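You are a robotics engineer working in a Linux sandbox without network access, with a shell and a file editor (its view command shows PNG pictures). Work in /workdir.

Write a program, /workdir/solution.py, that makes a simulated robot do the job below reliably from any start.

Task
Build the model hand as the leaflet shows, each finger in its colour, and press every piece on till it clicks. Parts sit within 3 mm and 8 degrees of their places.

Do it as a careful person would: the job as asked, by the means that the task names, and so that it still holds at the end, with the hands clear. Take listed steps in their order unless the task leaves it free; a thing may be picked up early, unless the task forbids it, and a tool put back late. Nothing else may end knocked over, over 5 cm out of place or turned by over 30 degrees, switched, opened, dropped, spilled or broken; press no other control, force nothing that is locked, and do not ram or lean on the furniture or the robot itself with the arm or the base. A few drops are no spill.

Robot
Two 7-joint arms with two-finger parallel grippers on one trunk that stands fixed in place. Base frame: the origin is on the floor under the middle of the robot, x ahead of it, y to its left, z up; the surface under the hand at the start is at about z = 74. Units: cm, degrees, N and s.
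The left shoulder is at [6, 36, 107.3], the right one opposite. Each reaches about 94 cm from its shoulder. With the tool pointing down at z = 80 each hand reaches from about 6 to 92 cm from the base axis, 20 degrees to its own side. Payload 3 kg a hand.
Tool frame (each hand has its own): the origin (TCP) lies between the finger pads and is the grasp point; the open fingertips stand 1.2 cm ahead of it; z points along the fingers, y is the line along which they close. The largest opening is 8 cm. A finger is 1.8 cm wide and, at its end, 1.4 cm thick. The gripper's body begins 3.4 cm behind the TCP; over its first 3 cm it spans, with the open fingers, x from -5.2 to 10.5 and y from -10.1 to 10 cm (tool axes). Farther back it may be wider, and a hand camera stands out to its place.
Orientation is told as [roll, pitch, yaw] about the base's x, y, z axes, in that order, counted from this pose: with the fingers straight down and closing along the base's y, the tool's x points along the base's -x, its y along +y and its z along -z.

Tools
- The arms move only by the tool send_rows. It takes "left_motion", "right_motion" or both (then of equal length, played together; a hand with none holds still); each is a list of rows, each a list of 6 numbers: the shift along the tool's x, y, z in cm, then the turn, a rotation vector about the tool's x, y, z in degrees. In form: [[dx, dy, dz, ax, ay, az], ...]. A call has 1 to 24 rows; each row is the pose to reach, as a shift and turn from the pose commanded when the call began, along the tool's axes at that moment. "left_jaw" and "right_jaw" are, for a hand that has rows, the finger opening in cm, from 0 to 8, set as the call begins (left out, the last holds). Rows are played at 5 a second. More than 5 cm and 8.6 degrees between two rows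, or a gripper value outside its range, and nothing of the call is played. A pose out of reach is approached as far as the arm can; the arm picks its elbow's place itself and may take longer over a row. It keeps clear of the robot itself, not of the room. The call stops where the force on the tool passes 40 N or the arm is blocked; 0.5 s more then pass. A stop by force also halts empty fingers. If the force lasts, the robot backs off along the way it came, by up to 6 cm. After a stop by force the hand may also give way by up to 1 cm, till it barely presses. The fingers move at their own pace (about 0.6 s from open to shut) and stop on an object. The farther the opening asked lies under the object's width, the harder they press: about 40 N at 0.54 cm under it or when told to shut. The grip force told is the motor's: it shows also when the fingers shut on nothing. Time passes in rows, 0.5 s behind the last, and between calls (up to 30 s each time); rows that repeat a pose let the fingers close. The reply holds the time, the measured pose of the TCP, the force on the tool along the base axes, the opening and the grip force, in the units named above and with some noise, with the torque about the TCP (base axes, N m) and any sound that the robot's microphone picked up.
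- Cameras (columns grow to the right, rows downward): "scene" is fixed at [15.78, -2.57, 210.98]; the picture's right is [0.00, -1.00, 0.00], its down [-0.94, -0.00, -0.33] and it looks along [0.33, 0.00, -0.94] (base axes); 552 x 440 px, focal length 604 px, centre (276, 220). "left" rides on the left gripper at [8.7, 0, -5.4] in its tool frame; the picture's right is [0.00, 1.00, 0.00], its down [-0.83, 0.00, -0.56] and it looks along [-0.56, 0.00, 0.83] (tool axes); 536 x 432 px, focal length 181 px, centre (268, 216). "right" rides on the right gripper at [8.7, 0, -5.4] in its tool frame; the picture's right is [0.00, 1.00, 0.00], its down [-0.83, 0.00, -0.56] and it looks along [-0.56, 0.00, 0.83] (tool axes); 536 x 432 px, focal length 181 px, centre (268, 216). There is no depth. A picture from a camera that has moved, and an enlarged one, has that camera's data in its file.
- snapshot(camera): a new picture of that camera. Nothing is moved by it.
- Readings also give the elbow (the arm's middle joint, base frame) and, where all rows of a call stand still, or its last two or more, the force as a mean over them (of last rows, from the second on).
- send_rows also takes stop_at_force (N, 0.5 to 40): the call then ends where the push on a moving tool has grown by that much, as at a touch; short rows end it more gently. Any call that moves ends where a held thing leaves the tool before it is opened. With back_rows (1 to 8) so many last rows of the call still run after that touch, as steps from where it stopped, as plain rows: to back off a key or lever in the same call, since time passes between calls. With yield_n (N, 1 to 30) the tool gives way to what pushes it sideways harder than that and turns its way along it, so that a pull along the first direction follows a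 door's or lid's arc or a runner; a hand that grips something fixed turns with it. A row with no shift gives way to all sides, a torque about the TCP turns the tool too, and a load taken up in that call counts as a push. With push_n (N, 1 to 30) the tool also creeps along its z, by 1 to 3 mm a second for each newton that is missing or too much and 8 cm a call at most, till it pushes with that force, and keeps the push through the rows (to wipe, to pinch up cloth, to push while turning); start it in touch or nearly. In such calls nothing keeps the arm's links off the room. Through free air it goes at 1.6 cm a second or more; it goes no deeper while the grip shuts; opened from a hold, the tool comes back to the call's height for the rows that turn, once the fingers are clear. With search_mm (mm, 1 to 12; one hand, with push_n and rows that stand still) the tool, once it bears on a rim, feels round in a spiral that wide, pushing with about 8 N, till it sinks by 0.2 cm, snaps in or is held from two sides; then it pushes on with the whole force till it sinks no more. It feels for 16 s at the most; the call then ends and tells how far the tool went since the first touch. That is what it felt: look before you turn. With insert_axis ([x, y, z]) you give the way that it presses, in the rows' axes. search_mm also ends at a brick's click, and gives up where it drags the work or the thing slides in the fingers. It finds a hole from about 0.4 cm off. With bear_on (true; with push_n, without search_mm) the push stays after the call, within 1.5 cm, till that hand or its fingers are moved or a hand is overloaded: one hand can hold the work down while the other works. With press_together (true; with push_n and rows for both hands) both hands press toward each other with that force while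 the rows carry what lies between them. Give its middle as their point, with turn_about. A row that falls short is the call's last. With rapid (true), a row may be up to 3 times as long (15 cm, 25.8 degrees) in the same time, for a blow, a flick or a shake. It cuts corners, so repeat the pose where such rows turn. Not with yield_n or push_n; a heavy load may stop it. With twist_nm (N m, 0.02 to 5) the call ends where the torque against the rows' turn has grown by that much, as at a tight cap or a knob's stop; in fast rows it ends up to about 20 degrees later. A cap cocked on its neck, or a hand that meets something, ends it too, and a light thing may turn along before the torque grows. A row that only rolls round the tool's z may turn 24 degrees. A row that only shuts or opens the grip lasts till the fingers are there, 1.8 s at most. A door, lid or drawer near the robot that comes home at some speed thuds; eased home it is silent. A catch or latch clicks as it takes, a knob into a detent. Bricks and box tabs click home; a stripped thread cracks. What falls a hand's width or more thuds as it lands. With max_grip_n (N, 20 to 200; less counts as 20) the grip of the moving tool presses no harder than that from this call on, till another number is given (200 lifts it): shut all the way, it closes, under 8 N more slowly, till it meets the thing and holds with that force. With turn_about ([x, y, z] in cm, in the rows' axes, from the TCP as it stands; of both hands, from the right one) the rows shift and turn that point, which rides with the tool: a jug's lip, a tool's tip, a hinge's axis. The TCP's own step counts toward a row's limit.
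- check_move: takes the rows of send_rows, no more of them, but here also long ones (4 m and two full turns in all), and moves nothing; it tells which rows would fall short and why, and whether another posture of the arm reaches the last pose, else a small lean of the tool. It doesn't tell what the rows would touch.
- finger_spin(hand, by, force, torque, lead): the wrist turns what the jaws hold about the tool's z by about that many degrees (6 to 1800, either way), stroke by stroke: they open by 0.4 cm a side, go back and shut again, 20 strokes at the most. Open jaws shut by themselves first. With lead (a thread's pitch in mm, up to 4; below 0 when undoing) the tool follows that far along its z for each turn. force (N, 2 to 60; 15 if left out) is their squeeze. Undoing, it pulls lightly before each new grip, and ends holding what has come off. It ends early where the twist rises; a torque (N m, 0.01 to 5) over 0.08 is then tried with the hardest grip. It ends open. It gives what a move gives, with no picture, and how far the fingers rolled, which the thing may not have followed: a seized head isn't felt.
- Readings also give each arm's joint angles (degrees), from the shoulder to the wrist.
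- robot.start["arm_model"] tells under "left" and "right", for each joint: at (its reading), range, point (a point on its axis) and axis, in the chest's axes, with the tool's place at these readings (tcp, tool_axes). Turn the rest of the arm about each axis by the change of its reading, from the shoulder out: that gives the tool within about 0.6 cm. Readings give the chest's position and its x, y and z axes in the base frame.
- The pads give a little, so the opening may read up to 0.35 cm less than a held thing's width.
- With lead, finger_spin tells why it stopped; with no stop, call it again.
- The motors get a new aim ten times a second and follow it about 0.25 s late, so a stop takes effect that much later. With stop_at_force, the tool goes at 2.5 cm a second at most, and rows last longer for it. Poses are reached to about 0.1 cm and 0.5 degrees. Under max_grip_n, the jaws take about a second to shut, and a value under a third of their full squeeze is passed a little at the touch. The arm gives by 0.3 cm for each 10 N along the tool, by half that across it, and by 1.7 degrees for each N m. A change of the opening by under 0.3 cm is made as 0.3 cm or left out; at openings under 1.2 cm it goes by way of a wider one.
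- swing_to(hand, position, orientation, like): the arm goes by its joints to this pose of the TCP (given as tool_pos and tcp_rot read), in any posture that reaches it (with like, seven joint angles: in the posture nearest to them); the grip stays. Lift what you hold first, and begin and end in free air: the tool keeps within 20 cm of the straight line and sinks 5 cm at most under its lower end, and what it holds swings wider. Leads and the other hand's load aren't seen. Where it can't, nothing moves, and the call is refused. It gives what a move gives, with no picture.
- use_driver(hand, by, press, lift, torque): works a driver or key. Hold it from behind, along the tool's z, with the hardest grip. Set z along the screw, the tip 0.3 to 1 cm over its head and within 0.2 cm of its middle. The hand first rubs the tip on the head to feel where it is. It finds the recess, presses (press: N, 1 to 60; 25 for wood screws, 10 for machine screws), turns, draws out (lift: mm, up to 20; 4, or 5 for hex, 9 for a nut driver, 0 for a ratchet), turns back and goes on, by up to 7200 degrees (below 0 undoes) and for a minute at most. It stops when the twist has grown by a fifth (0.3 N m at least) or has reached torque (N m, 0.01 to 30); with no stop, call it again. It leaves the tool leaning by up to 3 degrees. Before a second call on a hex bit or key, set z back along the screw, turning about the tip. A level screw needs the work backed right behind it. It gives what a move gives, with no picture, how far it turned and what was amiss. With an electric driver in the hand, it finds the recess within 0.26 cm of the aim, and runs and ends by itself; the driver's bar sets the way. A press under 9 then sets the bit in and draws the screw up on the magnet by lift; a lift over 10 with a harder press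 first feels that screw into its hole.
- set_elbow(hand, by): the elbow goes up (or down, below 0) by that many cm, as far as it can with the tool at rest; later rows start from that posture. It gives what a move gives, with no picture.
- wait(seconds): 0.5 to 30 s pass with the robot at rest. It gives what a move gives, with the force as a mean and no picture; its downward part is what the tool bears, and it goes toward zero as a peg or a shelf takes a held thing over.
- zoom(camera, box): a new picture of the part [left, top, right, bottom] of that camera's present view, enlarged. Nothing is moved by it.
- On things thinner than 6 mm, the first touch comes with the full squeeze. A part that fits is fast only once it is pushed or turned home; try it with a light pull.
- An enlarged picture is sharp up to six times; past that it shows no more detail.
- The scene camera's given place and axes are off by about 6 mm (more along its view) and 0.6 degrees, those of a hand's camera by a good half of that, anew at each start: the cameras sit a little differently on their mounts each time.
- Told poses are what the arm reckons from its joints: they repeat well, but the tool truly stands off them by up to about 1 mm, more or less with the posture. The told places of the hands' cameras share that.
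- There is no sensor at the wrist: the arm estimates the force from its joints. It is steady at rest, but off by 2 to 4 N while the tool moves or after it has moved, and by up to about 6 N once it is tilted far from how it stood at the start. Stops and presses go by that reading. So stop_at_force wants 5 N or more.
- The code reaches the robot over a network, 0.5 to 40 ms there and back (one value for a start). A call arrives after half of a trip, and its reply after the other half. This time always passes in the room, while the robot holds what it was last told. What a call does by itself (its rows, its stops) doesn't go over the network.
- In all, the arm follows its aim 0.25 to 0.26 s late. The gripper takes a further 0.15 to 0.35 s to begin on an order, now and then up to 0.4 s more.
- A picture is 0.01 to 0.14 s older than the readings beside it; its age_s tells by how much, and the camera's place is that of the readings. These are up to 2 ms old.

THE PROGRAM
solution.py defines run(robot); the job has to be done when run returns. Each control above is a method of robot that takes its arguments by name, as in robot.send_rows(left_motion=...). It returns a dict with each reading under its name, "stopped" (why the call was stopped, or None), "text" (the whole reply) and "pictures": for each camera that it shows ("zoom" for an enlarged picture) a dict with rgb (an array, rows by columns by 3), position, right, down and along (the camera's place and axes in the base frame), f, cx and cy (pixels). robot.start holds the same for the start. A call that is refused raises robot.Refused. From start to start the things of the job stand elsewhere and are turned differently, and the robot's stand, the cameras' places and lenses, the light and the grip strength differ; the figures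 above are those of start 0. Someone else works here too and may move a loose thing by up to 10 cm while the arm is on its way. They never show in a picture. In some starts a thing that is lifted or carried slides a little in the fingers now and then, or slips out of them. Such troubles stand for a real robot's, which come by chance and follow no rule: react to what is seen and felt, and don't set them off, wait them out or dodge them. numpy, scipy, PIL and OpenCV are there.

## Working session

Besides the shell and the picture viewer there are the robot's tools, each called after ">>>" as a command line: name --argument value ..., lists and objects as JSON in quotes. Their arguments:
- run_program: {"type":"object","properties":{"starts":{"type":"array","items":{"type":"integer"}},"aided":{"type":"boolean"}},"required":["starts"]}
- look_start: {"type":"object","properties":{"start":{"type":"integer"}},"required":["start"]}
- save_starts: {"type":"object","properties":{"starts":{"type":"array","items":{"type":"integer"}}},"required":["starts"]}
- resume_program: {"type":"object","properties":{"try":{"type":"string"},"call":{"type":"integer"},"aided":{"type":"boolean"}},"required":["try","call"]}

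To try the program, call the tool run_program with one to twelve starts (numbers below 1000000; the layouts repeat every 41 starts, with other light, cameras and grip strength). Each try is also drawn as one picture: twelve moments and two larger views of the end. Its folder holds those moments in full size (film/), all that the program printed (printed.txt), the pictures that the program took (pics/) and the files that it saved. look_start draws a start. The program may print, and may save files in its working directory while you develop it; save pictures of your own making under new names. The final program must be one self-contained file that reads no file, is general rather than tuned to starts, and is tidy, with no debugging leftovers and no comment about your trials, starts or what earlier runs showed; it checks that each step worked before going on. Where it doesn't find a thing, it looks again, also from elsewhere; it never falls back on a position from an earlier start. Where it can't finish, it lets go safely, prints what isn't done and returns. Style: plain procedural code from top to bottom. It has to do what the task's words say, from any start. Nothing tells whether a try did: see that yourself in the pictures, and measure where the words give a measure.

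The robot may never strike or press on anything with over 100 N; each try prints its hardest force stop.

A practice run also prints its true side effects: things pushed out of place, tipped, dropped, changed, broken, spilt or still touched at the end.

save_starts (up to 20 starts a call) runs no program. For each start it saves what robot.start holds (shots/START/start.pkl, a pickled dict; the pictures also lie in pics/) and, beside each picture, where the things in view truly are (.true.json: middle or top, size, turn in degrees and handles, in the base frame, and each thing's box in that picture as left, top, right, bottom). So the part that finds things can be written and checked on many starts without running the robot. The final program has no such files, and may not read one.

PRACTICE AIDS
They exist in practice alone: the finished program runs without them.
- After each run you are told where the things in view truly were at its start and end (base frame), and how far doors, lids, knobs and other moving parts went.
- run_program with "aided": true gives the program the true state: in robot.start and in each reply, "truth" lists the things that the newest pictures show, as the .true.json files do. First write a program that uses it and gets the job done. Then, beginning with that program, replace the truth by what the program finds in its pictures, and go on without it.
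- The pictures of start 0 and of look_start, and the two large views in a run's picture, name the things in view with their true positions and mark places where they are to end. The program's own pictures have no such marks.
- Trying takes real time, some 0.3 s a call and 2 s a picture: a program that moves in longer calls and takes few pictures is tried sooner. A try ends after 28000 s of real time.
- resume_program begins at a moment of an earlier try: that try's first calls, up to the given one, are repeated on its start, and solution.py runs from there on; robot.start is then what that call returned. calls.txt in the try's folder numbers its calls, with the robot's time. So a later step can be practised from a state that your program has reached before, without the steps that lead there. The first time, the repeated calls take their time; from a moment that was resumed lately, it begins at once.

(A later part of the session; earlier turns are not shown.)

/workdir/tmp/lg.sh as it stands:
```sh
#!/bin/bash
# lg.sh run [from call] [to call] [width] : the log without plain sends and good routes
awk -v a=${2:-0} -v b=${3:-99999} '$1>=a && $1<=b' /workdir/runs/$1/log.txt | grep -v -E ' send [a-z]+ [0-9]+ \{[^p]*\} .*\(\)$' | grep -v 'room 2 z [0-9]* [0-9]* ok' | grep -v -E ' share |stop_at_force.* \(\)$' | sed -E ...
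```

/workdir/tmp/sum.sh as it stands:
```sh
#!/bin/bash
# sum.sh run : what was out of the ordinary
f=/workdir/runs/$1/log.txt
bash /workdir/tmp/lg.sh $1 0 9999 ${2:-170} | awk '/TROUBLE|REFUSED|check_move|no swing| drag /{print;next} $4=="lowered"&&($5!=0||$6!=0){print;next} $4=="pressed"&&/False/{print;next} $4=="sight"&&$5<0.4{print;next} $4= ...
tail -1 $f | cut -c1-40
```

>>> run_program --starts '[431,436,448,438,504,519,523,502,495,497,503,521]' --aided true

```text
start 431: the program ran to its end; ended at 1375 s after 1023 calls; force stops 0; side effects: none; picture: runs/047_start431/film.png
truly, at the start (base frame, cm): wrist stand middle [67.5, -2.9, 77.8], turned -93.0 degrees; printed palm middle [88.3, -16.4, 75.6], turned -19.0 degrees; red knuckle joint middle [67.4, 10.4, 75.0], turned -44.0 degrees; red finger tip middle [80.0, 6.9, 74.9], turned -139.0 degrees; orange knuckle joint middle [82.4, 17.1, 74.9], turned -35.0 degrees; orange finger joint middle [54.4, 3.3, 74.9], turned -24.0 degrees; orange finger tip middle [78.3, 34.9, 74.8], turned 77.0 degrees; yellow knuckle joint middle [74.4, -13.7, 75.0], turned 46.0 degrees; yellow finger joint middle [56.7, 7.2, 74.9], turned -28.0 degrees; yellow finger tip middle [76.6, -32.5, 74.8], turned 123.0 degrees; green knuckle joint middle [76.5, -1.5, 74.9], turned 2.0 degrees; green finger joint middle [81.7, -5.2, 74.9], turned 129.0 degrees; green finger tip middle [58.8, 28.7, 74.8], turned -141.0 degrees; blue knuckle joint middle [67.9, -35.6, 74.9], turned -151.0 degrees; blue finger joint middle [57.7, -9.6, 74.8], turned 104.0 degrees; blue finger tip middle [76.4, -8.7, 74.7], turned -55.0 degrees
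truly, at the end (base frame, cm): wrist stand middle [39.0, 0.1, 77.8], turned 0.0 degrees; printed palm middle [37.3, 0.1, 85.0], turned 0.0 degrees; red knuckle joint middle [32.2, 0.1, 85.8], turned 109.0 degrees; red finger tip middle [32.2, 0.0, 88.3], turned 75.0 degrees; orange knuckle joint middle [35.5, 0.0, 90.8], turned -65.0 degrees; orange finger joint middle [35.5, 0.0, 93.7], turned 114.0 degrees; orange finger tip middle [35.5, 0.0, 95.6], turned 129.0 degrees; yellow knuckle joint middle [37.8, 0.1, 91.3], turned 143.0 degrees; yellow finger joint middle [37.8, 0.1, 94.6], turned -69.0 degrees; yellow finger tip middle [37.8, 0.1, 96.7], turned -109.0 degrees; green knuckle joint middle [40.1, 0.0, 90.8], turned -36.0 degrees; green finger joint middle [40.1, 0.0, 93.9], turned -109.0 degrees; green finger tip middle [40.1, 0.0, 95.8], turned -45.0 degrees; blue knuckle joint middle [42.4, 0.1, 89.8], turned -99.0 degrees; blue finger joint middle [42.4, 0.0, 92.3], turned -112.0 degrees; blue finger tip middle [42.5, 0.0, 93.9], turned -105.0 degrees
palm: it slipped out of the fingers
palm: it doesn't click home
green knuckle: it doesn't show in the fingers as it should
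green knuckle: it meets something before it is down
The model hand is built.

start 436: the program ran to its end; ended at 900 s after 665 calls; force stops 0; side effects: none; picture: runs/047_start436/film.png
truly, at the start (base frame, cm): wrist stand middle [45.2, 13.7, 77.8], turned -96.0 degrees; printed palm middle [78.5, -33.2, 75.2], turned -107.0 degrees; red knuckle joint middle [77.6, 7.5, 75.0], turned 158.0 degrees; red finger tip middle [71.5, 36.5, 74.9], turned -131.0 degrees; orange knuckle joint middle [76.7, 23.6, 74.9], turned -28.0 degrees; orange finger joint middle [69.7, 3.2, 74.9], turned 106.0 degrees; orange finger tip middle [73.3, 33.1, 74.8], turned 54.0 degrees; yellow knuckle joint middle [40.8, -25.8, 74.9], turned -25.0 degrees; yellow finger joint middle [52.9, -4.1, 74.9], turned 134.0 degrees; yellow finger tip middle [66.5, -18.0, 75.7], turned -12.0 degrees; green knuckle joint middle [65.9, -36.9, 74.9], turned -176.0 degrees; green finger joint middle [51.5, 31.4, 74.9], turned -74.0 degrees; green finger tip middle [57.6, 13.8, 75.7], turned -164.0 degrees; blue knuckle joint middle [50.2, -14.8, 74.9], turned -122.0 degrees; blue finger joint middle [54.4, -11.4, 74.8], turned -114.0 degrees; blue finger tip middle [73.6, 16.0, 74.7], turned 19.0 degrees
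truly, at the end (base frame, cm): wrist stand middle [40.9, 8.1, 77.8], turned -1.0 degrees; printed palm middle [39.2, 8.2, 85.0], turned -1.0 degrees; red knuckle joint middle [34.1, 8.2, 85.8], turned 69.0 degrees; red finger tip middle [34.2, 8.2, 88.3], turned 98.0 degrees; orange knuckle joint middle [37.5, 8.2, 90.8], turned -74.0 degrees; orange finger joint middle [37.5, 8.1, 93.7], turned 139.0 degrees; orange finger tip middle [37.5, 8.1, 95.6], turned 137.0 degrees; yellow knuckle joint middle [39.8, 8.2, 91.3], turned -111.0 degrees; yellow finger joint middle [39.8, 8.2, 94.6], turned -112.0 degrees; yellow finger tip middle [39.9, 8.2, 96.7], turned -135.0 degrees; green knuckle joint middle [42.1, 8.1, 90.8], turned -103.0 degrees; green finger joint middle [42.1, 8.1, 93.9], turned -84.0 degrees; green finger tip middle [42.1, 8.1, 95.8], turned -88.0 degrees; blue knuckle joint middle [44.4, 8.1, 89.8], turned -103.0 degrees; blue finger joint middle [44.4, 8.1, 92.3], turned -91.0 degrees; blue finger tip middle [44.4, 8.1, 93.9], turned -87.0 degrees
The model hand is built.

start 448: the program ran to its end; ended at 1056 s after 768 calls; force stops 0; side effects: none; picture: runs/047_start448/film.png
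truly, at the start (base frame, cm): wrist stand middle [56.1, -5.8, 77.8], turned 87.0 degrees; printed palm middle [65.7, -19.8, 75.2], turned 3.0 degrees; red knuckle joint middle [64.5, 29.1, 75.0], turned -50.0 degrees; red finger tip middle [76.9, -21.5, 74.9], turned -74.0 degrees; orange knuckle joint middle [66.6, -0.9, 74.9], turned -122.0 degrees; orange finger joint middle [77.9, -5.4, 74.9], turned -153.0 degrees; orange finger tip middle [59.2, 20.6, 75.7], turned 54.0 degrees; yellow knuckle joint middle [43.8, -9.1, 74.9], turned -141.0 degrees; yellow finger joint middle [64.1, -3.0, 74.9], turned -90.0 degrees; yellow finger tip middle [73.3, -11.2, 74.8], turned -68.0 degrees; green knuckle joint middle [47.3, -29.9, 74.9], turned 50.0 degrees; green finger joint middle [72.1, 10.9, 74.9], turned 3.0 degrees; green finger tip middle [49.8, 24.2, 74.8], turned -54.0 degrees; blue knuckle joint middle [74.7, -39.2, 74.9], turned 174.0 degrees; blue finger joint middle [68.6, -38.7, 74.8], turned 162.0 degrees; blue finger tip middle [75.4, 24.3, 74.7], turned -49.0 degrees
truly, at the end (base frame, cm): wrist stand middle [47.9, 4.0, 77.8], turned 0.0 degrees; printed palm middle [46.2, 4.0, 85.0], turned 0.0 degrees; red knuckle joint middle [41.1, 4.0, 85.8], turned 88.0 degrees; red finger tip middle [41.1, 4.0, 88.3], turned 55.0 degrees; orange knuckle joint middle [44.5, 3.9, 90.8], turned 30.0 degrees; orange finger joint middle [44.5, 3.9, 93.7], turned 132.0 degrees; orange finger tip middle [44.5, 3.9, 95.6], turned -87.0 degrees; yellow knuckle joint middle [46.8, 4.0, 91.3], turned -165.0 degrees; yellow finger joint middle [46.8, 4.0, 94.6], turned -98.0 degrees; yellow finger tip middle [46.8, 4.0, 96.7], turned -92.0 degrees; green knuckle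 joint middle [49.1, 3.9, 90.8], turned -88.0 degrees; green finger joint middle [49.1, 3.9, 93.9], turned -90.0 degrees; green finger tip middle [49.1, 3.9, 95.8], turned -91.0 degrees; blue knuckle joint middle [51.4, 4.0, 89.8], turned -94.0 degrees; blue finger joint middle [51.4, 3.9, 92.3], turned -99.0 degrees; blue finger tip middle [51.4, 3.9, 93.9], turned -92.0 degrees
yellow knuckle: the fingers shut without it
The model hand is built.

start 438: the program ran to its end; ended at 1046 s after 783 calls; force stops 0; side effects: none; picture: runs/047_start438/film.png
truly, at the start (base frame, cm): wrist stand middle [68.1, -17.6, 77.8], turned 169.0 degrees; printed palm middle [88.9, -30.8, 75.5], turned 62.0 degrees; red knuckle joint middle [77.7, -5.8, 75.0], turned -157.0 degrees; red finger tip middle [59.9, 28.2, 74.9], turned 11.0 degrees; orange knuckle joint middle [50.2, 5.9, 74.9], turned 178.0 degrees; orange finger joint middle [81.4, -17.7, 74.9], turned 78.0 degrees; orange finger tip middle [73.2, 15.0, 75.7], turned -23.0 degrees; yellow knuckle joint middle [53.5, -21.1, 74.9], turned 44.0 degrees; yellow finger joint middle [62.4, -0.7, 74.9], turned 16.0 degrees; yellow finger tip middle [80.9, -42.4, 74.8], turned -19.0 degrees; green knuckle joint middle [68.0, -4.0, 74.9], turned 132.0 degrees; green finger joint middle [76.6, -1.0, 74.9], turned 126.0 degrees; green finger tip middle [80.0, 20.9, 74.8], turned 104.0 degrees; blue knuckle joint middle [61.7, -47.0, 74.9], turned 69.0 degrees; blue finger joint middle [54.8, -14.1, 74.8], turned -94.0 degrees; blue finger tip middle [66.8, 29.5, 74.7], turned 38.0 degrees
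truly, at the end (base frame, cm): wrist stand middle [39.8, -7.9, 77.8], turned 0.0 degrees; printed palm middle [38.1, -7.9, 85.0], turned 0.0 degrees; red knuckle joint middle [33.0, -7.9, 85.8], turned 107.0 degrees; red finger tip middle [33.0, -7.9, 88.3], turned 118.0 degrees; orange knuckle joint middle [36.4, -7.9, 90.8], turned 28.0 degrees; orange finger joint middle [36.4, -7.9, 93.7], turned 53.0 degrees; orange finger tip middle [36.4, -7.9, 95.6], turned 77.0 degrees; yellow knuckle joint middle [38.7, -7.9, 91.3], turned -94.0 degrees; yellow finger joint middle [38.6, -7.9, 94.6], turned -67.0 degrees; yellow finger tip middle [38.6, -7.9, 96.7], turned -98.0 degrees; green knuckle joint middle [41.0, -7.9, 90.8], turned -72.0 degrees; green finger joint middle [41.0, -7.9, 93.9], turned -1.0 degrees; green finger tip middle [41.0, -7.9, 95.8], turned -107.0 degrees; blue knuckle joint middle [43.3, -7.9, 89.8], turned -90.0 degrees; blue finger joint middle [43.3, -7.9, 92.3], turned -94.0 degrees; blue finger tip middle [43.3, -7.9, 93.9], turned -80.0 degrees
orange knuckle: it slipped out of the fingers
green middle: it slipped out of the fingers
The model hand is built.

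start 504: the program ran to its end; ended at 1146 s after 903 calls; force stops 0; side effects: none; picture: runs/047_start504/film.png
truly, at the start (base frame, cm): wrist stand middle [67.6, -1.6, 77.8], turned -149.0 degrees; printed palm middle [92.9, -25.9, 75.5], turned -125.0 degrees; red knuckle joint middle [83.4, 13.9, 75.0], turned -99.0 degrees; red finger tip middle [79.5, 27.1, 74.9], turned 144.0 degrees; orange knuckle joint middle [82.7, -0.8, 74.9], turned -70.0 degrees; orange finger joint middle [56.2, -22.5, 74.9], turned 117.0 degrees; orange finger tip middle [76.6, 18.8, 74.8], turned -37.0 degrees; yellow knuckle joint middle [81.5, 4.6, 74.9], turned 102.0 degrees; yellow finger joint middle [64.5, 16.4, 75.8], turned -166.0 degrees; yellow finger tip middle [54.4, -13.1, 74.8], turned 110.0 degrees; green knuckle joint middle [74.7, -40.3, 74.9], turned 105.0 degrees; green finger joint middle [61.8, 28.7, 75.8], turned -65.0 degrees; green finger tip middle [60.4, 10.9, 75.7], turned -104.0 degrees; blue knuckle joint middle [57.4, -40.0, 74.9], turned 84.0 degrees; blue finger joint middle [77.1, -16.7, 74.8], turned 39.0 degrees; blue finger tip middle [42.1, 14.0, 74.7], turned -30.0 degrees
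truly, at the end (base frame, cm): wrist stand middle [48.0, 0.0, 77.8], turned 0.0 degrees; printed palm middle [46.3, 0.0, 85.0], turned 0.0 degrees; red knuckle joint middle [41.3, -0.1, 85.8], turned 89.0 degrees; red finger tip middle [41.3, -0.1, 88.3], turned 55.0 degrees; orange knuckle joint middle [44.6, 0.0, 90.8], turned -99.0 degrees; orange finger joint middle [44.6, 0.0, 93.7], turned 77.0 degrees; orange finger tip middle [44.6, 0.0, 95.6], turned -86.0 degrees; yellow knuckle joint middle [46.9, 0.0, 91.3], turned -89.0 degrees; yellow finger joint middle [46.9, 0.0, 94.6], turned -88.0 degrees; yellow finger tip middle [46.9, 0.0, 96.7], turned -94.0 degrees; green knuckle joint middle [49.2, 0.0, 90.8], turned -89.0 degrees; green finger joint middle [49.2, 0.0, 93.9], turned -80.0 degrees; green finger tip middle [49.2, 0.0, 95.8], turned -90.0 degrees; blue knuckle joint middle [51.5, 0.0, 89.8], turned -82.0 degrees; blue finger joint middle [51.5, 0.0, 92.3], turned 114.0 degrees; blue finger tip middle [51.5, 0.0, 93.9], turned -93.0 degrees
stand: it slipped out of the fingers
stand: it slipped out of the fingers
yellow knuckle: it is not where it was seen
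blue middle: it slipped out of the fingers
The model hand is built.

start 519: the program ran to its end; ended at 1005 s after 773 calls; force stops 0; side effects: none; picture: runs/047_start519/film.png
truly, at the start (base frame, cm): wrist stand middle [60.9, -12.7, 77.8], turned 83.0 degrees; printed palm middle [89.8, -27.9, 75.5], turned 94.0 degrees; red knuckle joint middle [76.6, 10.4, 75.0], turned 84.0 degrees; red finger tip middle [82.6, 6.5, 74.9], turned 156.0 degrees; orange knuckle joint middle [79.9, 18.0, 74.9], turned -66.0 degrees; orange finger joint middle [66.8, -38.0, 75.8], turned -15.0 degrees; orange finger tip middle [72.7, 0.1, 74.8], turned -12.0 degrees; yellow knuckle joint middle [72.7, -38.4, 74.9], turned -160.0 degrees; yellow finger joint middle [83.7, -3.7, 74.9], turned -113.0 degrees; yellow finger tip middle [74.3, -7.0, 74.8], turned 153.0 degrees; green knuckle joint middle [51.1, -25.9, 74.9], turned -128.0 degrees; green finger joint middle [73.0, -16.4, 74.9], turned 121.0 degrees; green finger tip middle [52.4, 21.5, 74.8], turned 47.0 degrees; blue knuckle joint middle [77.4, -42.4, 74.9], turned -174.0 degrees; blue finger joint middle [71.5, -45.5, 74.8], turned 54.0 degrees; blue finger tip middle [58.6, 8.2, 74.7], turned 49.0 degrees
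truly, at the end (base frame, cm): wrist stand middle [47.9, -4.1, 77.8], turned 0.0 degrees; printed palm middle [46.2, -4.1, 85.0], turned 0.0 degrees; red knuckle joint middle [41.2, -4.1, 85.8], turned 91.0 degrees; red finger tip middle [41.2, -4.1, 88.3], turned 125.0 degrees; orange knuckle joint middle [44.5, -4.1, 90.8], turned -65.0 degrees; orange finger joint middle [44.5, -4.1, 93.7], turned -89.0 degrees; orange finger tip middle [44.5, -4.1, 95.6], turned 99.0 degrees; yellow knuckle joint middle [46.8, -4.1, 91.3], turned -91.0 degrees; yellow finger joint middle [46.8, -4.1, 94.6], turned -88.0 degrees; yellow finger tip middle [46.8, -4.1, 96.7], turned -87.0 degrees; green knuckle joint middle [49.1, -4.1, 90.8], turned -88.0 degrees; green finger joint middle [49.1, -4.2, 93.9], turned -91.0 degrees; green finger tip middle [49.1, -4.2, 95.8], turned -93.0 degrees; blue knuckle joint middle [51.4, -4.1, 89.8], turned -89.0 degrees; blue finger joint middle [51.4, -4.1, 92.3], turned -95.0 degrees; blue finger tip middle [51.4, -4.1, 93.9], turned -80.0 degrees
The model hand is built.

start 523: the program ran to its end; ended at 1099 s after 804 calls; force stops 0; side effects: none; picture: runs/047_start523/film.png
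truly, at the start (base frame, cm): wrist stand middle [38.9, 13.5, 77.8], turned -95.0 degrees; printed palm middle [87.8, -21.2, 75.6], turned 38.0 degrees; red knuckle joint middle [77.4, 25.6, 75.0], turned -109.0 degrees; red finger tip middle [49.8, 11.7, 74.9], turned 33.0 degrees; orange knuckle joint middle [72.4, 5.6, 74.9], turned -86.0 degrees; orange finger joint middle [58.4, -3.7, 74.9], turned 28.0 degrees; orange finger tip middle [73.8, 20.4, 74.8], turned 146.0 degrees; yellow knuckle joint middle [78.5, 0.2, 74.9], turned 177.0 degrees; yellow finger joint middle [79.0, 16.9, 74.9], turned -159.0 degrees; yellow finger tip middle [70.3, -17.3, 74.8], turned 112.0 degrees; green knuckle joint middle [72.6, -5.8, 74.9], turned 96.0 degrees; green finger joint middle [78.0, 4.2, 74.9], turned 110.0 degrees; green finger tip middle [52.3, -1.0, 74.8], turned 72.0 degrees; blue knuckle joint middle [71.4, -31.9, 74.9], turned 66.0 degrees; blue finger joint middle [64.9, -21.6, 75.4], turned -74.0 degrees; blue finger tip middle [62.1, 1.0, 74.7], turned -111.0 degrees
truly, at the end (base frame, cm): wrist stand middle [39.0, -2.0, 77.8], turned 0.0 degrees; printed palm middle [37.3, -2.0, 85.0], turned 0.0 degrees; red knuckle joint middle [32.2, -2.0, 85.8], turned 112.0 degrees; red finger tip middle [32.2, -2.0, 88.3], turned 119.0 degrees; orange knuckle joint middle [35.5, -2.0, 90.8], turned -66.0 degrees; orange finger joint middle [35.5, -2.0, 93.7], turned 61.0 degrees; orange finger tip middle [35.6, -2.0, 95.6], turned 127.0 degrees; yellow knuckle joint middle [37.8, -2.0, 91.3], turned -37.0 degrees; yellow finger joint middle [37.8, -2.0, 94.6], turned -35.0 degrees; yellow finger tip middle [37.9, -2.0, 96.7], turned -111.0 degrees;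 green knuckle joint middle [40.1, -2.0, 90.8], turned -104.0 degrees; green finger joint middle [40.2, -2.0, 93.9], turned -72.0 degrees; green finger tip middle [40.2, -2.0, 95.8], turned -78.0 degrees; blue knuckle joint middle [42.4, -2.0, 89.8], turned -103.0 degrees; blue finger joint middle [42.4, -1.9, 92.3], turned -100.0 degrees; blue finger tip middle [42.3, -1.9, 93.9], turned -81.0 degrees
The model hand is built.

start 502: the program ran to its end; ended at 1055 s after 754 calls; force stops 2, the hardest at 40 N; side effects: none; picture: runs/047_start502/film.png
truly, at the start (base frame, cm): wrist stand middle [59.0, 1.5, 77.8], turned 151.0 degrees; printed palm middle [79.5, 0.0, 75.2], turned 64.0 degrees; red knuckle joint middle [77.1, 28.1, 75.0], turned 111.0 degrees; red finger tip middle [74.0, 3.0, 74.9], turned -50.0 degrees; orange knuckle joint middle [81.6, 23.0, 74.9], turned 76.0 degrees; orange finger joint middle [58.9, -21.0, 74.9], turned -96.0 degrees; orange finger tip middle [51.0, 13.5, 74.8], turned 9.0 degrees; yellow knuckle joint middle [90.9, -12.4, 74.9], turned -69.0 degrees; yellow finger joint middle [58.1, 13.5, 74.9], turned 82.0 degrees; yellow finger tip middle [44.3, -26.8, 74.8], turned -50.0 degrees; green knuckle joint middle [61.9, -11.1, 74.9], turned -115.0 degrees; green finger joint middle [67.1, 39.9, 74.9], turned -135.0 degrees; green finger tip middle [65.8, 32.2, 75.7], turned 58.0 degrees; blue knuckle joint middle [73.4, -4.6, 74.9], turned 147.0 degrees; blue finger joint middle [74.3, 9.0, 74.8], turned 66.0 degrees; blue finger tip middle [61.1, 39.9, 74.7], turned -25.0 degrees
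truly, at the end (base frame, cm): wrist stand middle [48.0, 0.2, 77.8], turned 0.0 degrees; printed palm middle [46.3, 0.2, 85.0], turned 0.0 degrees; red knuckle joint middle [41.2, 0.3, 85.8], turned 98.0 degrees; red finger tip middle [41.2, 0.3, 88.3], turned 53.0 degrees; orange knuckle joint middle [44.5, 0.2, 90.8], turned -82.0 degrees; orange finger joint middle [44.6, 0.2, 93.7], turned 85.0 degrees; orange finger tip middle [44.6, 0.2, 95.6], turned 93.0 degrees; yellow knuckle joint middle [46.8, 0.2, 91.3], turned -87.0 degrees; yellow finger joint middle [46.9, 0.2, 94.6], turned -93.0 degrees; yellow finger tip middle [46.9, 0.2, 96.7], turned -87.0 degrees; green knuckle joint middle [49.1, 0.2, 90.8], turned -89.0 degrees; green finger joint middle [49.2, 0.2, 93.9], turned -91.0 degrees; green finger tip middle [49.2, 0.2, 95.8], turned -124.0 degrees; blue knuckle joint middle [51.4, 0.2, 89.8], turned -86.0 degrees; blue finger joint middle [51.5, 0.2, 92.3], turned -90.0 degrees; blue finger tip middle [51.5, 0.2, 93.9], turned -88.0 degrees
The model hand is built.

start 495: the program ran to its end; ended at 1033 s after 775 calls; force stops 0; side effects: none; picture: runs/047_start495/film.png
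truly, at the start (base frame, cm): wrist stand middle [71.6, -4.3, 77.8], turned 162.0 degrees; printed palm middle [75.1, -19.7, 75.8], turned 86.0 degrees; red knuckle joint middle [55.7, 12.1, 75.0], turned 6.0 degrees; red finger tip middle [79.5, 6.8, 74.9], turned -20.0 degrees; orange knuckle joint middle [81.7, 21.0, 74.9], turned 38.0 degrees; orange finger joint middle [56.4, -26.0, 74.9], turned -150.0 degrees; orange finger tip middle [61.9, 33.2, 74.8], turned 99.0 degrees; yellow knuckle joint middle [80.7, -36.7, 74.9], turned 124.0 degrees; yellow finger joint middle [59.5, 23.0, 74.9], turned -70.0 degrees; yellow finger tip middle [52.8, -20.7, 74.8], turned -16.0 degrees; green knuckle joint middle [54.0, -3.5, 74.9], turned 5.0 degrees; green finger joint middle [57.1, 5.6, 74.9], turned -45.0 degrees; green finger tip middle [58.2, -11.9, 74.8], turned -78.0 degrees; blue knuckle joint middle [64.2, -29.3, 75.8], turned -140.0 degrees; blue finger joint middle [74.2, -24.3, 74.8], turned 6.0 degrees; blue finger tip middle [73.2, 15.0, 75.6], turned 20.0 degrees
truly, at the end (base frame, cm): wrist stand middle [38.8, 0.1, 77.8], turned 0.0 degrees; printed palm middle [37.1, 0.1, 85.0], turned 0.0 degrees; red knuckle joint middle [32.0, 0.0, 85.8], turned 70.0 degrees; red finger tip middle [32.0, 0.0, 88.3], turned 110.0 degrees; orange knuckle joint middle [35.4, 0.0, 90.8], turned -58.0 degrees; orange finger joint middle [35.4, 0.0, 93.7], turned 67.0 degrees; orange finger tip middle [35.4, 0.0, 95.6], turned 120.0 degrees; yellow knuckle joint middle [37.7, 0.1, 91.3], turned -107.0 degrees; yellow finger joint middle [37.7, 0.1, 94.6], turned -70.0 degrees; yellow finger tip middle [37.7, 0.1, 96.7], turned -104.0 degrees; green knuckle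 joint middle [40.0, 0.1, 90.8], turned -109.0 degrees; green finger joint middle [40.0, 0.1, 93.9], turned -99.0 degrees; green finger tip middle [40.0, 0.1, 95.8], turned -109.0 degrees; blue knuckle joint middle [42.3, 0.1, 89.8], turned -104.0 degrees; blue finger joint middle [42.3, 0.1, 92.3], turned -130.0 degrees; blue finger tip middle [42.3, 0.1, 93.9], turned -74.0 degrees
palm: the fingers met something on the way down
The model hand is built.

start 497: the program ran to its end; ended at 1027 s after 763 calls; force stops 0; side effects: none; picture: runs/047_start497/film.png
truly, at the start (base frame, cm): wrist stand middle [65.3, -9.2, 77.8], turned -92.0 degrees; printed palm middle [83.6, -43.2, 75.2], turned -161.0 degrees; red knuckle joint middle [60.9, 12.3, 75.1], turned -146.0 degrees; red finger tip middle [77.9, 1.0, 74.9], turned 172.0 degrees; orange knuckle joint middle [45.7, 19.6, 74.9], turned -168.0 degrees; orange finger joint middle [60.3, -21.8, 74.9], turned -9.0 degrees; orange finger tip middle [74.0, -20.4, 74.8], turned -18.0 degrees; yellow knuckle joint middle [63.3, -28.5, 75.8], turned -113.0 degrees; yellow finger joint middle [72.8, -12.6, 74.9], turned -153.0 degrees; yellow finger tip middle [78.2, -10.1, 74.8], turned -140.0 degrees; green knuckle joint middle [53.7, -28.5, 74.9], turned 45.0 degrees; green finger joint middle [55.9, -13.8, 74.9], turned 128.0 degrees; green finger tip middle [80.8, -14.5, 74.8], turned 138.0 degrees; blue knuckle joint middle [61.2, -38.6, 74.9], turned 30.0 degrees; blue finger joint middle [57.7, 2.0, 74.8], turned -113.0 degrees; blue finger tip middle [73.2, 28.3, 74.7], turned 33.0 degrees
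truly, at the end (base frame, cm): wrist stand middle [43.1, 0.1, 77.8], turned 0.0 degrees; printed palm middle [41.4, 0.1, 85.0], turned -1.0 degrees; red knuckle joint middle [36.3, 0.2, 85.8], turned 59.0 degrees; red finger tip middle [36.3, 0.2, 88.3], turned 68.0 degrees; orange knuckle joint middle [39.6, 0.1, 90.8], turned -70.0 degrees; orange finger joint middle [39.7, 0.2, 93.7], turned 89.0 degrees; orange finger tip middle [39.7, 0.2, 95.6], turned 57.0 degrees; yellow knuckle joint middle [41.9, 0.1, 91.3], turned -102.0 degrees; yellow finger joint middle [41.9, 0.1, 94.6], turned -101.0 degrees; yellow finger tip middle [41.9, 0.1, 96.7], turned -87.0 degrees; green knuckle joint middle [44.2, 0.0, 90.8], turned -96.0 degrees; green finger joint middle [44.2, 0.0, 93.9], turned -92.0 degrees; green finger tip middle [44.2, 0.0, 95.8], turned -98.0 degrees; blue knuckle joint middle [46.5, 0.0, 89.8], turned -58.0 degrees; blue finger joint middle [46.6, 0.0, 92.3], turned -90.0 degrees; blue finger tip middle [46.6, 0.0, 93.9], turned 56.0 degrees
The model hand is built.

start 503: the program ran to its end; ended at 968 s after 701 calls; force stops 0; side effects: none; picture: runs/047_start503/film.png
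truly, at the start (base frame, cm): wrist stand middle [70.6, -6.0, 77.8], turned 152.0 degrees; printed palm middle [90.3, -27.7, 75.2], turned -171.0 degrees; red knuckle joint middle [62.2, 31.3, 75.1], turned -93.0 degrees; red finger tip middle [68.9, 16.8, 75.8], turned 87.0 degrees; orange knuckle joint middle [70.6, 37.8, 74.9], turned -46.0 degrees; orange finger joint middle [74.4, -33.1, 74.9], turned 17.0 degrees; orange finger tip middle [78.4, 9.0, 74.8], turned -112.0 degrees; yellow knuckle joint middle [38.5, -12.2, 74.9], turned 138.0 degrees; yellow finger joint middle [49.1, -4.2, 74.9], turned 7.0 degrees; yellow finger tip middle [55.9, -40.0, 74.8], turned 30.0 degrees; green knuckle joint middle [54.3, -13.4, 74.9], turned -16.0 degrees; green finger joint middle [67.1, 35.4, 74.9], turned 70.0 degrees; green finger tip middle [63.8, 8.9, 75.7], turned 110.0 degrees; blue knuckle joint middle [53.6, -29.0, 74.9], turned 46.0 degrees; blue finger joint middle [56.3, -0.6, 74.8], turned 33.0 degrees; blue finger tip middle [42.6, 6.0, 74.7], turned -176.0 degrees
truly, at the end (base frame, cm): wrist stand middle [38.9, -2.1, 77.8], turned 0.0 degrees; printed palm middle [37.2, -2.0, 85.0], turned 0.0 degrees; red knuckle joint middle [32.1, -2.0, 85.8], turned -27.0 degrees; red finger tip middle [32.1, -2.1, 88.3], turned 115.0 degrees; orange knuckle joint middle [35.4, -2.0, 90.8], turned -57.0 degrees; orange finger joint middle [35.4, -2.1, 93.7], turned 60.0 degrees; orange finger tip middle [35.5, -2.1, 95.6], turned 128.0 degrees; yellow knuckle joint middle [37.7, -2.0, 91.3], turned -67.0 degrees; yellow finger joint middle [37.7, -2.0, 94.6], turned -107.0 degrees; yellow finger tip middle [37.7, -2.0, 96.7], turned -107.0 degrees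; green knuckle joint middle [40.0, -2.1, 90.8], turned -101.0 degrees; green finger joint middle [40.0, -2.1, 93.9], turned -76.0 degrees; green finger tip middle [40.0, -2.1, 95.8], turned -77.0 degrees; blue knuckle joint middle [42.3, -2.1, 89.8], turned -99.0 degrees; blue finger joint middle [42.3, -2.1, 92.3], turned -74.0 degrees; blue finger tip middle [42.4, -2.1, 93.9], turned -77.0 degrees
The model hand is built.

start 521: the program ran to its end; ended at 1068 s after 800 calls; force stops 0; side effects: none; picture: runs/047_start521/film.png
truly, at the start (base frame, cm): wrist stand middle [67.9, -6.3, 77.8], turned 91.0 degrees; printed palm middle [81.6, -14.3, 75.2], turned 102.0 degrees; red knuckle joint middle [54.8, 8.7, 75.0], turned -101.0 degrees; red finger tip middle [52.4, -13.8, 74.9], turned 116.0 degrees; orange knuckle joint middle [49.9, -5.2, 74.9], turned 71.0 degrees; orange finger joint middle [75.5, -34.1, 74.9], turned 120.0 degrees; orange finger tip middle [80.6, 2.4, 74.8], turned -103.0 degrees; yellow knuckle joint middle [47.9, -39.7, 74.9], turned 16.0 degrees; yellow finger joint middle [75.7, 15.8, 74.9], turned -176.0 degrees; yellow finger tip middle [60.6, -20.3, 74.8], turned -154.0 degrees; green knuckle joint middle [92.4, -35.3, 74.9], turned 149.0 degrees; green finger joint middle [57.3, -2.6, 74.9], turned 73.0 degrees; green finger tip middle [66.1, 27.2, 74.8], turned 58.0 degrees; blue knuckle joint middle [77.3, -5.4, 74.9], turned -41.0 degrees; blue finger joint middle [69.4, -47.3, 74.8], turned -18.0 degrees; blue finger tip middle [48.8, 16.8, 74.7], turned 161.0 degrees
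truly, at the end (base frame, cm): wrist stand middle [39.0, 4.0, 77.8], turned 0.0 degrees; printed palm middle [37.3, 3.9, 85.0], turned 0.0 degrees; red knuckle joint middle [32.2, 3.9, 85.8], turned 107.0 degrees; red finger tip middle [32.2, 4.0, 88.3], turned 30.0 degrees; orange knuckle joint middle [35.6, 3.9, 90.8], turned -120.0 degrees; orange finger joint middle [35.6, 3.9, 93.7], turned 78.0 degrees; orange finger tip middle [35.6, 3.9, 95.6], turned 42.0 degrees; yellow knuckle joint middle [37.8, 4.0, 91.3], turned -117.0 degrees; yellow finger joint middle [37.8, 4.0, 94.6], turned -35.0 degrees; yellow finger tip middle [37.8, 4.0, 96.7], turned -106.0 degrees; green knuckle joint middle [40.2, 4.0, 90.8], turned -69.0 degrees; green finger joint middle [40.2, 3.9, 93.9], turned -108.0 degrees; green finger tip middle [40.2, 4.0, 95.8], turned -75.0 degrees; blue knuckle joint middle [42.5, 4.0, 89.8], turned -87.0 degrees; blue finger joint middle [42.5, 3.9, 92.3], turned -100.0 degrees; blue finger tip middle [42.5, 3.9, 93.9], turned -80.0 degrees
yellow middle: it slipped out of the fingers
orange tip: it slipped out of the fingers
The model hand is built.
```

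```bash
cd /workdir; sed -i 's/ drag \/{print;next}/ drag | tight |passed its limit\/{print;next}/' tmp/sum.sh; for s in 431 448 504 502 495; do echo == $s; bash tmp/sum.sh 047_start$s 190; done
```

```text
== 431
55 t74 r119 drag ([88.83 -17. 77.89] [88.83 -14. 77.89] (-167 -30) 4)
94 t117 r168 drag ([87.65 -14.28 77.89] [90.65 -14.28 77.89] (-165 -30) 5)
144 t177 r243 TROUBLE palm it slipped out of the fingers
211 t265 r378 lowered 0 1 [0.04 0.13 1.23]
213 t268 r384 lowered 0 -1 [0.02 -0.24 1.2 ]
215 t271 r389 lowered 1 0 [0.13 -0.01 1.19]
217 t274 r395 lowered -1 0 [-0.15 -0.06 1.22]
219 t278 r400 lowered 0 2 [-0. 0.39 1.22]
221 t281 r405 lowered 0 -2 [-0. -0.36 1.21]
223 t284 r410 lowered 1 1.30 [0.21 0.25 1.21]
225 t287 r416 lowered -1 -1.30 [-0.1 -0.23 1.2 ]
227 t290 r421 lowered 1 -1.30 [0.11 -0.18 1.2 ]
229 t293 r426 lowered -1 1.30 [-0.13 0.18 1.22]
229 t293 r426 pressed palm (0 24) [-0.13 0.18 1.22] False
241 t303 r445 lowered 0 1 [0.09 0.22 1.27]
243 t306 r449 lowered 0 -1 [-0.02 -0.23 1.26]
245 t309 r454 lowered 1 0 [0.28 -0.01 1.25]
247 t312 r459 lowered -1 0 [-0.19 -0.01 1.28]
249 t315 r463 lowered 0 2 [0.06 0.37 1.28]
251 t318 r469 lowered 0 -2 [-0.02 -0.43 1.28]
253 t322 r472 lowered 1 1.30 [0.21 0.21 1.29]
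255 t324 r476 lowered -1 -1.30 [-0.15 -0.25 1.26]
257 t328 r480 lowered 1 -1.30 [0.17 -0.27 1.28]
259 t330 r483 lowered -1 1.30 [-0.18 0.2 1.27]
259 t330 r483 pressed palm (0 25) [-0.18 0.2 1.27] False
260 t331 r484 TROUBLE palm it doesn't click home
347 t440 r631 sight 0.29 [0.06 0.01 0.08] [-0.01 0.01 -0. ] ((stand [38.97 0.02 77.88] 0 0 err [-0.03 -0.08 0.08] 0.00 0))
436 t552 r781 plan (yellow knuckle) 368.43 (right (-148 -35) 6.42)
522 t690 r942 grip (green knuckle) 0.01 16 [0.35 -0. -0.06] [0. -0.25 0. ] ((gk [40.5 -0.2 92.66] 66 0 err [1. -0.4 -1.34] -107.00 89))
522 t690 r942 TROUBLE (green knuckle) it doesn't show in the fingers as it should
533 t712 r978 TROUBLE (green knuckle) it meets something before it is down
731 t990 r1443 sight 0.32 [0.05 0.08 -0.02] [-0. 0.06 0.01] ((stand [39.02 0.05 77.78] 0 0 err [0.02 -0.05 -0.02] 0.00 0))
739 t999 r1468 lowered 0 1 [0.15 -0.15 0.82]
741 t1003 r1478 lowered 0 -1 [-0.04 0.1 0.15]
928 t1253 r1933 sight 0.25 [0.08 -0.01 -0.05] [0. 0.05 0. ] ((stand [39.06 -0.08 77.75] 0 0 err [0.06 -0.18 -0.05] 0.00 0))
1023 t1375 r2217 send right 8 {} [ 54.07
== 448
91 t143 r242 lowered 0 1 [0. 0.17 1.09]
93 t146 r245 lowered 0 -1 [-0.02 -0.07 1.09]
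95 t150 r249 lowered 1 0 [0.18 -0. 1.3 ]
97 t154 r255 lowered -1 0 [-0.09 0.02 0.01]
124 t193 r299 sight 0.36 [-0. 0.1 -0.03] [0. 0. 0.] ((stand [47.85 4.03 77.77] 0 1 err [-0.05 0.03 -0.03] 0.00 0))
242 t379 r531 grip (orange knuckle) 0.46 16 [-0.09 0. 0.09] [-0. -1.74 0.01] ((ok [44.39 4.04 92.99] 75 2 err [-0.01 0.04 -0.01] 30.00 2))
272 t426 r596 TROUBLE (yellow knuckle) the fingers shut without it
484 t693 r972 sight 0.22 [0.01 -0.08 -0.08] [0. -0.02 0.01] ((stand [47.91 3.92 77.72] 0 0 err [0.01 -0.08 -0.08] 0.00 0))
538 t761 r1085 plan (blue middle) 333.16 (right (177 0) 4.43)
634 t885 r1286 sight 0.27 [-0. 0.11 0.02] [0. -0.02 0.02] ((stand [47.9 4.01 77.82] 0 0 err [0. 0.01 0.02] 0.00 0))
670 t932 r1384 sight 0.20 [0. -0.02 -0.03] [-0. 0.04 -0.01] ((stand [48.07 3.97 77.77] 0 0 err [0.17 -0.03 -0.03] 0.00 0))
768 t1056 r1659 send right 9 {} [ 54.05 
== 504
44 t54 r102 TROUBLE stand it slipped out of the fingers
85 t98 r183 TROUBLE stand it slipped out of the fingers
140 t168 r295 drag ([91.92 -27.38 78.31] [89.92 -34.38 78.31] (166 -45) 8)
179 t210 r354 drag ([89.84 -34.34 77.83] [71.84 -52.34 77.83] (-159 -55) 21)
285 t371 r575 sight 0.32 [-0.01 0.04 -0.04] [-0. -0.02 -0. ] ((stand [48.02 -0.06 77.76] 0 0 err [-0.08 -0.06 -0.04] 1.00 0))
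387 t507 r757 grip (orange knuckle) 0.45 16 [0.1 0. -0.06] [-0. -0.34 -0. ] ((ok [44.77 -0.17 92.87] 144 0 err [0.07 0.03 -0.03] -99.00 1))
404 t532 r787 inspected (yellow knuckle) 0.00 False ()
404 t532 r787 TROUBLE (yellow knuckle) it is not where it was seen
619 t798 r1157 sight 0.39 [-0. -0.09 0.02] [-0. -0. 0.01] ((stand [48.16 -0.05 77.82] 1 0 err [0.16 -0.05 0.02] 0.00 0))
687 t880 r1318 TROUBLE (blue middle) it slipped out of the fingers
766 t965 r1489 sight 0.17 [0. -0.06 -0.03] [0. -0.06 -0.01] ((stand [48.14 -0.1 77.78] 0 0 err [0.14 -0.1 -0.02] 0.00 0))
802 t1009 r1587 sight 0.30 [-0. -0. 0.04] [-0. 0.02 0.01] ((stand [48.12 -0.04 77.84] 0 0 err [0.12 -0.04 0.04] 0.00 0))
903 t1146 r1903 send right 8 {} [ 53.98 
== 502
57 t92 r139 drag ([80.32 1.4 77.89] [80.32 4.4 77.89] (155 -30) 4)
173 t245 r342 sight 0.33 [0.08 -0.1 0.06] [0. 0. 0.] ((stand [48.04 0.06 77.86] 0 0 err [0.04 -0.14 0.06] 0.00 0))
290 t418 r564 plan (yellow knuckle) 599.52 (right (-160 -35) 3.28)
372 t521 r699 sight 0.39 [0.02 -0.06 -0.04] [-0. 0.01 0. ] ((stand [47.96 0.11 77.76] 0 0 err [-0.04 -0.09 -0.04] 0.00 0))
444 t623 r833 sight 0.33 [0. 0.01 0. ] [-0. -0. 0.01] ((stand [47.93 0.16 77.8 ] 0 0 err [-0.07 -0.04 0. ] 0.00 0))
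754 t1055 r1569 send right 8 {} [ 53.87 
== 495
59 t80 r141 TROUBLE palm the fingers met something on the way down
90 t108 r204 drag ([76.04 -18.01 78.39] [76.04 -8.01 78.39] (-166 -15) 11)
190 t242 r375 sight 0.32 [-0.1 -0.05 0.01] [0. -0. 0.] ((stand [38.77 0.01 77.81] 0 0 err [-0.03 -0.09 0.01] 0.00 0))
309 t406 r588 sight 0.37 [0.13 0.21 0.01] [-0. 0.03 0.02] ((stand [38.95 0.17 77.81] 0 0 err [0.15 0.07 0.01] 0.00 0))
519 t699 r965 sight 0.36 [0. 0.12 -0.03] [-0. -0.01 0.02] ((stand [38.93 0.07 77.77] 0 0 err [0.13 -0.03 -0.03] 0.00 0))
580 t782 r1081 plan (blue middle) 334.28 (right (-173 -24) 4.30)
719 t963 r1437 grip (green tip) 0.58 16 [0.14 -0. -0.16] [-0. 1.49 0. ] ((gt [40.24 -0.05 97.9 ] 241 2 err [0.14 -0.15 -0. ] -109.00 2))
775 t1033 r1600 send right 8 {} [ 53.92 
```

```bash
cd /workdir; grep -n "stops so far" runs/047_start502/log.txt | awk '{k=$0; sub(/.*stops so far: /,"",k); k=substr(k,1,1); if(k!=p){print; p=k}}' | sed -E 's/ +/ /g' | cut -c1-330; echo; bash tmp/lg.sh 047_start431 125 210 220 | cut -c1-220
```

```text
298:240 t345 r474 send left 1 {stop_at_force:12} [81.45 22.96 75.64] off [0.06 0.09] 3.33 [ 2 58 8 87 -14 12 -176] (stops so far: 1, the hardest at 40 N stopped in row 1 (left hand): the force on the tool passed its limit at 40 N (the readings are from after the stop); the commanded pose is now the measured one)
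644:510 t715 r953 send left 1 {stop_at_force:12} [74.05 9.04 75.63] off [0.14 0.27] 3.09 [ 20 53 2 97 -2 7 -182] (stops so far: 2, the hardest at 40 N stopped in row 1 (left hand): the force on the tool passed its limit at 40 N (the readings are from after the stop); the commanded pose is now the measured one)

127 t151 r214 s (0.65 0.12)
127 t151 r215 palm (0.00 0.80)
127 t151 r221 surveyed {near:27.00 left:63.50 right:-57.00} ((leaflet [87.5 14.5 77.8] 0 0) (long board [68.58 23.49 77.8 ] 90 0) (short board [66.87 -22.35 77.8 ] 85 0) (rack [81.52 -19.95 77.8 ] 91 0) (palm [91.46 -13.
127 t151 r221 plan palm 271.35 (right (-166 -20) 3.79)
134 t166 r232 inspected palm 0.94 [0.11 0.09] ((palm [91.35 -13.33 75.2 ] -11 90 err [0.05 -0.03 0. ] -11.00 90))
134 t166 r232 plan palm 266.47 (right (-166 -20) 3.79)
142 t175 r240 picked palm 0.04 2.18 2.39
144 t177 r243 send right 7 {} [79.14 -13.31 81.68] off [12.57 0.26] 0.00 [0 53 20 86 -35 26 -154] (stopped in row 3 (right hand): the held thing left the tool
144 t177 r243 TROUBLE palm it slipped out of the fingers
144 t177 r243 check_load:1173 < send:1184 < follow:1192 < draw_in:1348 < pick:1622 < fetch:1662 < add_part:1870 < do_step:1930
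169 t197 r281 s (0.30 0.30)
169 t197 r282 palm (0.70 0.00)
169 t197 r286 surveyed {near:27.00 left:63.50 right:-57.00} ((leaflet [87.5 14. 77.8] 2 0) (long board [68.61 23.51 77.8 ] 90 0) (short board [66.88 -22.39 77.8 ] 85 0) (rack [81.47 -20.08 77.8 ] 91 0) (rt [80.15 6.87 74
169 t197 r286 plan palm 233.30 (right (180 -20) 3.76)
175 t208 r296 inspected palm 0.91 [0.18 0.21] ((palm [89.5 -14.07 75.2 ] -26 90 err [-0. -0.07 0. ] -26.00 90))
175 t208 r296 plan palm 213.23 (right (179 -20) 3.79)
183 t218 r303 picked palm 0.03 2.18 2.39
185 t220 r308 handover 40 ([62.45 -5.78 98.74] ([35.74 17.42 0. ] -31.25) ([-52.18 48.31 0. ] -26.11))
185 t220 r308 route right roll 149 room -0.30 z 124 1 [-18 9 41 89 1 73 -202]
194 t241 r334 taken 2.37
199 t250 r351 seat palm 50.78 (0 20)
202 t254 r359 sight 0.87 [-0. -0.03 -0.03] [-0. -0. -0.01] ((stand [39.09 0.03 77.77] -180 0 err [0.09 -0.07 -0.03] 0.00 0))
207 t258 r369 sight 0.83 [-0.21 -0.04 -0.02] [-0.01 0. -0. ] ((stand [38.89 -0.01 77.78] -180 0 err [-0.11 -0.11 -0.02] 0.00 0))
207 t258 r369 grip palm 0.72 1 [0.18 -0. -0.45] [0.02 4.31 0.03] ((palm [40.87 0.09 89.14] -179 5 err [-0.03 -0.01 -0.16] -179.00 4))
209 t262 r374 send left 12 {stop_at_force:12} [38.26 0.01 87.93] off [1.87 0.09] 2.37 [44 7 4 145 -60 21 103] ( touch7
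209 t262 r374 lowered 0 0 [0.04 -0. 1.22]
```

```bash
cd /workdir; awk '($1>=236&&$1<=242)||($1>=506&&$1<=512)' runs/047_start502/log.txt | sed -E 's/ +/ /g' | cut -c1-210; grep -h " picked " runs/047_*/log.txt | awk '{print $(NF-2)}' | sort -n | awk '{a[NR]=$1} END{print NR,a[int(NR*.1)],a[int(NR/2)],a[int(NR*.9)],a[NR-3],a[NR]}'; grep -h "stop_at_force:12" runs/047_*/log.txt | grep -E "send [a-z]+ [12] " | grep -c "stopped in"; grep -h "stop_at_force:12" runs/047_*/log.txt | grep -E "send [a-z]+ [12] " | wc -l
```

```text
236 t341 r470 send left 1 {left_jaw:3.36} [81.83 23.92 81.62] off [0.07 0.1 ] 3.33 [ 0 50 9 90 -12 16 -178] ()
236 t341 r470 route left roll 0 room 2 z 81 1 ok
238 t342 r471 send left 2 {} [81.44 22.87 80.67] off [0.08 0.16] 3.33 [ 2 51 8 90 -12 15 -177] ()
239 t343 r472 send left 2 {} [81.43 22.93 78.09] off [0.03 0.36] 3.33 [ 2 54 8 89 -13 14 -176] ()
240 t345 r474 send left 1 {stop_at_force:12} [81.45 22.96 75.64] off [0.06 0.09] 3.33 [ 2 58 8 87 -14 12 -176] (stops so far: 1, the hardest at 40 N stopped in row 1 (left hand): the force on the tool passed it
241 t346 r475 send left 1 {left_jaw:0.00} [81.45 22.96 75.65] off [0.01 0. ] 1.80 [ 2 58 8 87 -14 12 -176] (stops so far: 1, the hardest at 40 N)
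241 t346 r475 picked (orange knuckle) 0.06 1.80 1.96
242 t347 r476 send left 2 {} [81.47 22.98 78.63] off [0.03 0. ] 1.80 [ 1 54 9 89 -14 14 -176] (stops so far: 1, the hardest at 40 N)
506 t710 r949 send left 2 {} [74.14 8.92 80.58] off [0.03 0.26] 3.09 [ 18 46 3 100 -4 10 -181] (stops so far: 1, the hardest at 40 N)
507 t712 r950 send left 2 {} [74.17 9.02 78.06] off [0.12 0.52] 3.09 [ 20 50 2 99 -1 8 -182] (stops so far: 1, the hardest at 40 N)
508 t712 r951 send left 2 {} [74.12 8.96 78.2 ] off [0.1 0.26] 3.09 [ 20 49 2 98 -1 8 -183] (stops so far: 1, the hardest at 40 N)
509 t713 r951 send left 2 {} [74.12 8.81 78.1 ] off [0.12 0.26] 3.09 [ 20 50 2 98 -1 8 -182] (stops so far: 1, the hardest at 40 N)
510 t715 r953 send left 1 {stop_at_force:12} [74.05 9.04 75.63] off [0.14 0.27] 3.09 [ 20 53 2 97 -2 7 -182] (stops so far: 2, the hardest at 40 N stopped in row 1 (left hand): the force on the tool passed its 
511 t716 r954 send left 1 {left_jaw:0.00} [74.05 9.05 75.63] off [0.01 0. ] 1.55 [ 20 53 2 97 -2 7 -182] (stops so far: 2, the hardest at 40 N)
511 t716 r954 picked (blue middle) 0.14 1.55 1.70
512 t717 r956 send left 2 {} [74.1 9.05 78.62] off [0.05 0. ] 1.55 [ 19 49 2 99 -2 9 -181] (stops so far: 2, the hardest at 40 N)
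250 0.03 0.06 0.10 0.14 0.65
3
262
```

```bash
cd /workdir; bash tmp/lg.sh 047_start431 495 560 230; echo; bash tmp/lg.sh 047_start448 255 275 230; echo; bash tmp/lg.sh 047_start495 50 60 230;
```

```text
502 t663 r902 inspected (green knuckle) 1.00 [0.22 0.07] ((gk [76.48 -1.54 74.95] 2 90 err [-0.02 -0.04 0.05] 2.00 90))
502 t663 r903 plan (green knuckle) 33.37 (right (-88 -24) 3.36)
510 t671 r910 picked (green knuckle) 0.06 1.78 1.96
512 t674 r913 seat (green knuckle) 63.16 (162 66)
512 t674 r913 route right roll -110 room -0.30 z 124 1 [60 14 -47 84 35 90 115]
518 t687 r936 sight 0.62 [-0.02 -0.03 -0.01] [-0. 0.02 0.02] ((stand [38.98 -0.12 77.79] 0 0 err [0.08 -0.22 -0.01] 0.00 0))
522 t690 r942 sight 0.46 [-0.25 0.01 0.09] [0. -0. 0.] ((stand [38.74 -0.11 77.89] 0 0 err [-0.16 -0.21 -0.01] 0.00 1))
522 t690 r942 grip (green knuckle) 0.01 16 [0.35 -0. -0.06] [0. -0.25 0. ] ((gk [40.5 -0.2 92.66] 66 0 err [1. -0.4 -1.34] -107.00 89))
522 t690 r942 TROUBLE (green knuckle) it doesn't show in the fingers as it should
522 t690 r942 measure_grip:1589 < line_up:1776 < press_on:1824 < add_part:1873 < do_step:1930
524 t693 r952 aside (green knuckle) ([51. -20.48 75.58] (-90 -24))
524 t693 r952 route right roll 107 room -0.30 z 123 1 [29 -6 -11 103 29 101 -204]
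531 t710 r975 send right 1 {stop_at_force:8} [51. -20.47 77.83] off [2.3 0.26] 1.62 [37 26 -19 136 73 32 43] ( touch1
532 t711 r977 send right 1 {stop_at_force:14} [51.02 -20.45 77.82] off [2.29 0.26] 1.62 [37 26 -19 136 73 31 43] ( touch1
533 t712 r978 TROUBLE (green knuckle) it meets something before it is down
533 t712 r978 put_down:1690 < set_aside:1702 < do_step:1921
533 t712 r979 aside (green knuckle) ([51. -20.48 75.58] (-90 -24))
537 t717 r986 send right 2 {stop_at_force:8} [50.98 -20.44 77.82] off [2.29 0.26] 1.62 [37 25 -18 136 73 31 44] ( touch2
538 t718 r987 send right 1 {stop_at_force:14} [50.98 -20.44 77.82] off [2.29 0.26] 1.62 [36 25 -18 136 73 31 43] ( touch1
540 t720 r989 route right roll -159 room -0.30 z 123 1 [34 -20 -21 119 15 75 114]

261 t406 r574 inspected (yellow knuckle) 1.00 [0.13 1.01] ((yk [43.82 -8.95 74.95] 219 90 err [0.02 0.15 0.05] -141.00 90))
261 t406 r574 plan (yellow knuckle) 94.89 (right (-51 20) 3.28)
262 t408 r576 route right roll 0 room -0.30 z 123 1 [48 0 -8 142 -30 43 114]
262 t408 r577 route right roll 360 room -0.30 z 123 1 [91 -23 -38 114 -33 91 -200]
262 t408 r577 detour right 1.50
262 t408 r577 swing right 1.50 [43.91 -9.07 75.59] ([5 10 0 135 0 35 107] [5 10 0 135 0 35 100] [63 19 -57 134 26 38 82])
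264 t414 r582 swung [5 10 0 135 0 35 107] [5 10 0 135 0 35 107] ()
265 t415 r583 swung [5 10 0 135 0 35 100] [5 10 0 135 0 35 101] ()
266 t417 r586 swung [63 19 -57 134 26 38 82] [61 18 -55 134 25 38 83] ()
270 t424 r592 picked (yellow knuckle) 0.10 0.00 1.88
272 t426 r596 TROUBLE (yellow knuckle) the fingers shut without it
272 t426 r596 pick:1611 < fetch:1662 < add_part:1870 < do_step:1930
272 t426 r596 route right roll 161 room -0.30 z 123 1 [107 3 -67 142 -27 40 113]
272 t426 r596 route right roll -199 room -0.30 z 123 1 [107 3 -67 142 -27 40 113]
272 t426 r596 detour right 1.50
272 t426 r596 swing right 1.50 [54. -34. 107.] ([5 10 0 135 0 35 101] [5 10 0 135 0 35 -107] [7 10 -2 135 1 35 -107])
274 t432 r601 swung [5 10 0 135 0 35 101] [6 10 -1 135 1 35 101] ()
275 t438 r606 swung [5 10 0 135 0 35 -107] [4 10 1 135 0 35 -107] ()

52 t71 r132 inspected palm 0.87 [0.08 0.08] ((palm [75.13 -19.78 75.86] 86 84 err [0.03 -0.08 0.06] 86.00 84))
52 t71 r132 plan palm 215.30 (right (61 0) 3.82)
58 t79 r140 send right 2 {stop_at_force:12} [76.07 -25.38 76.9 ] off [0.65 0.1 ] 3.78 [19 53 -12 85 14 44 -60] ( touch2
58 t79 r140 picked palm 0.65 3.78 2.42
59 t80 r141 TROUBLE palm the fingers met something on the way down
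59 t80 r141 pick:1611 < fetch:1662 < add_part:1870 < do_step:1930
```

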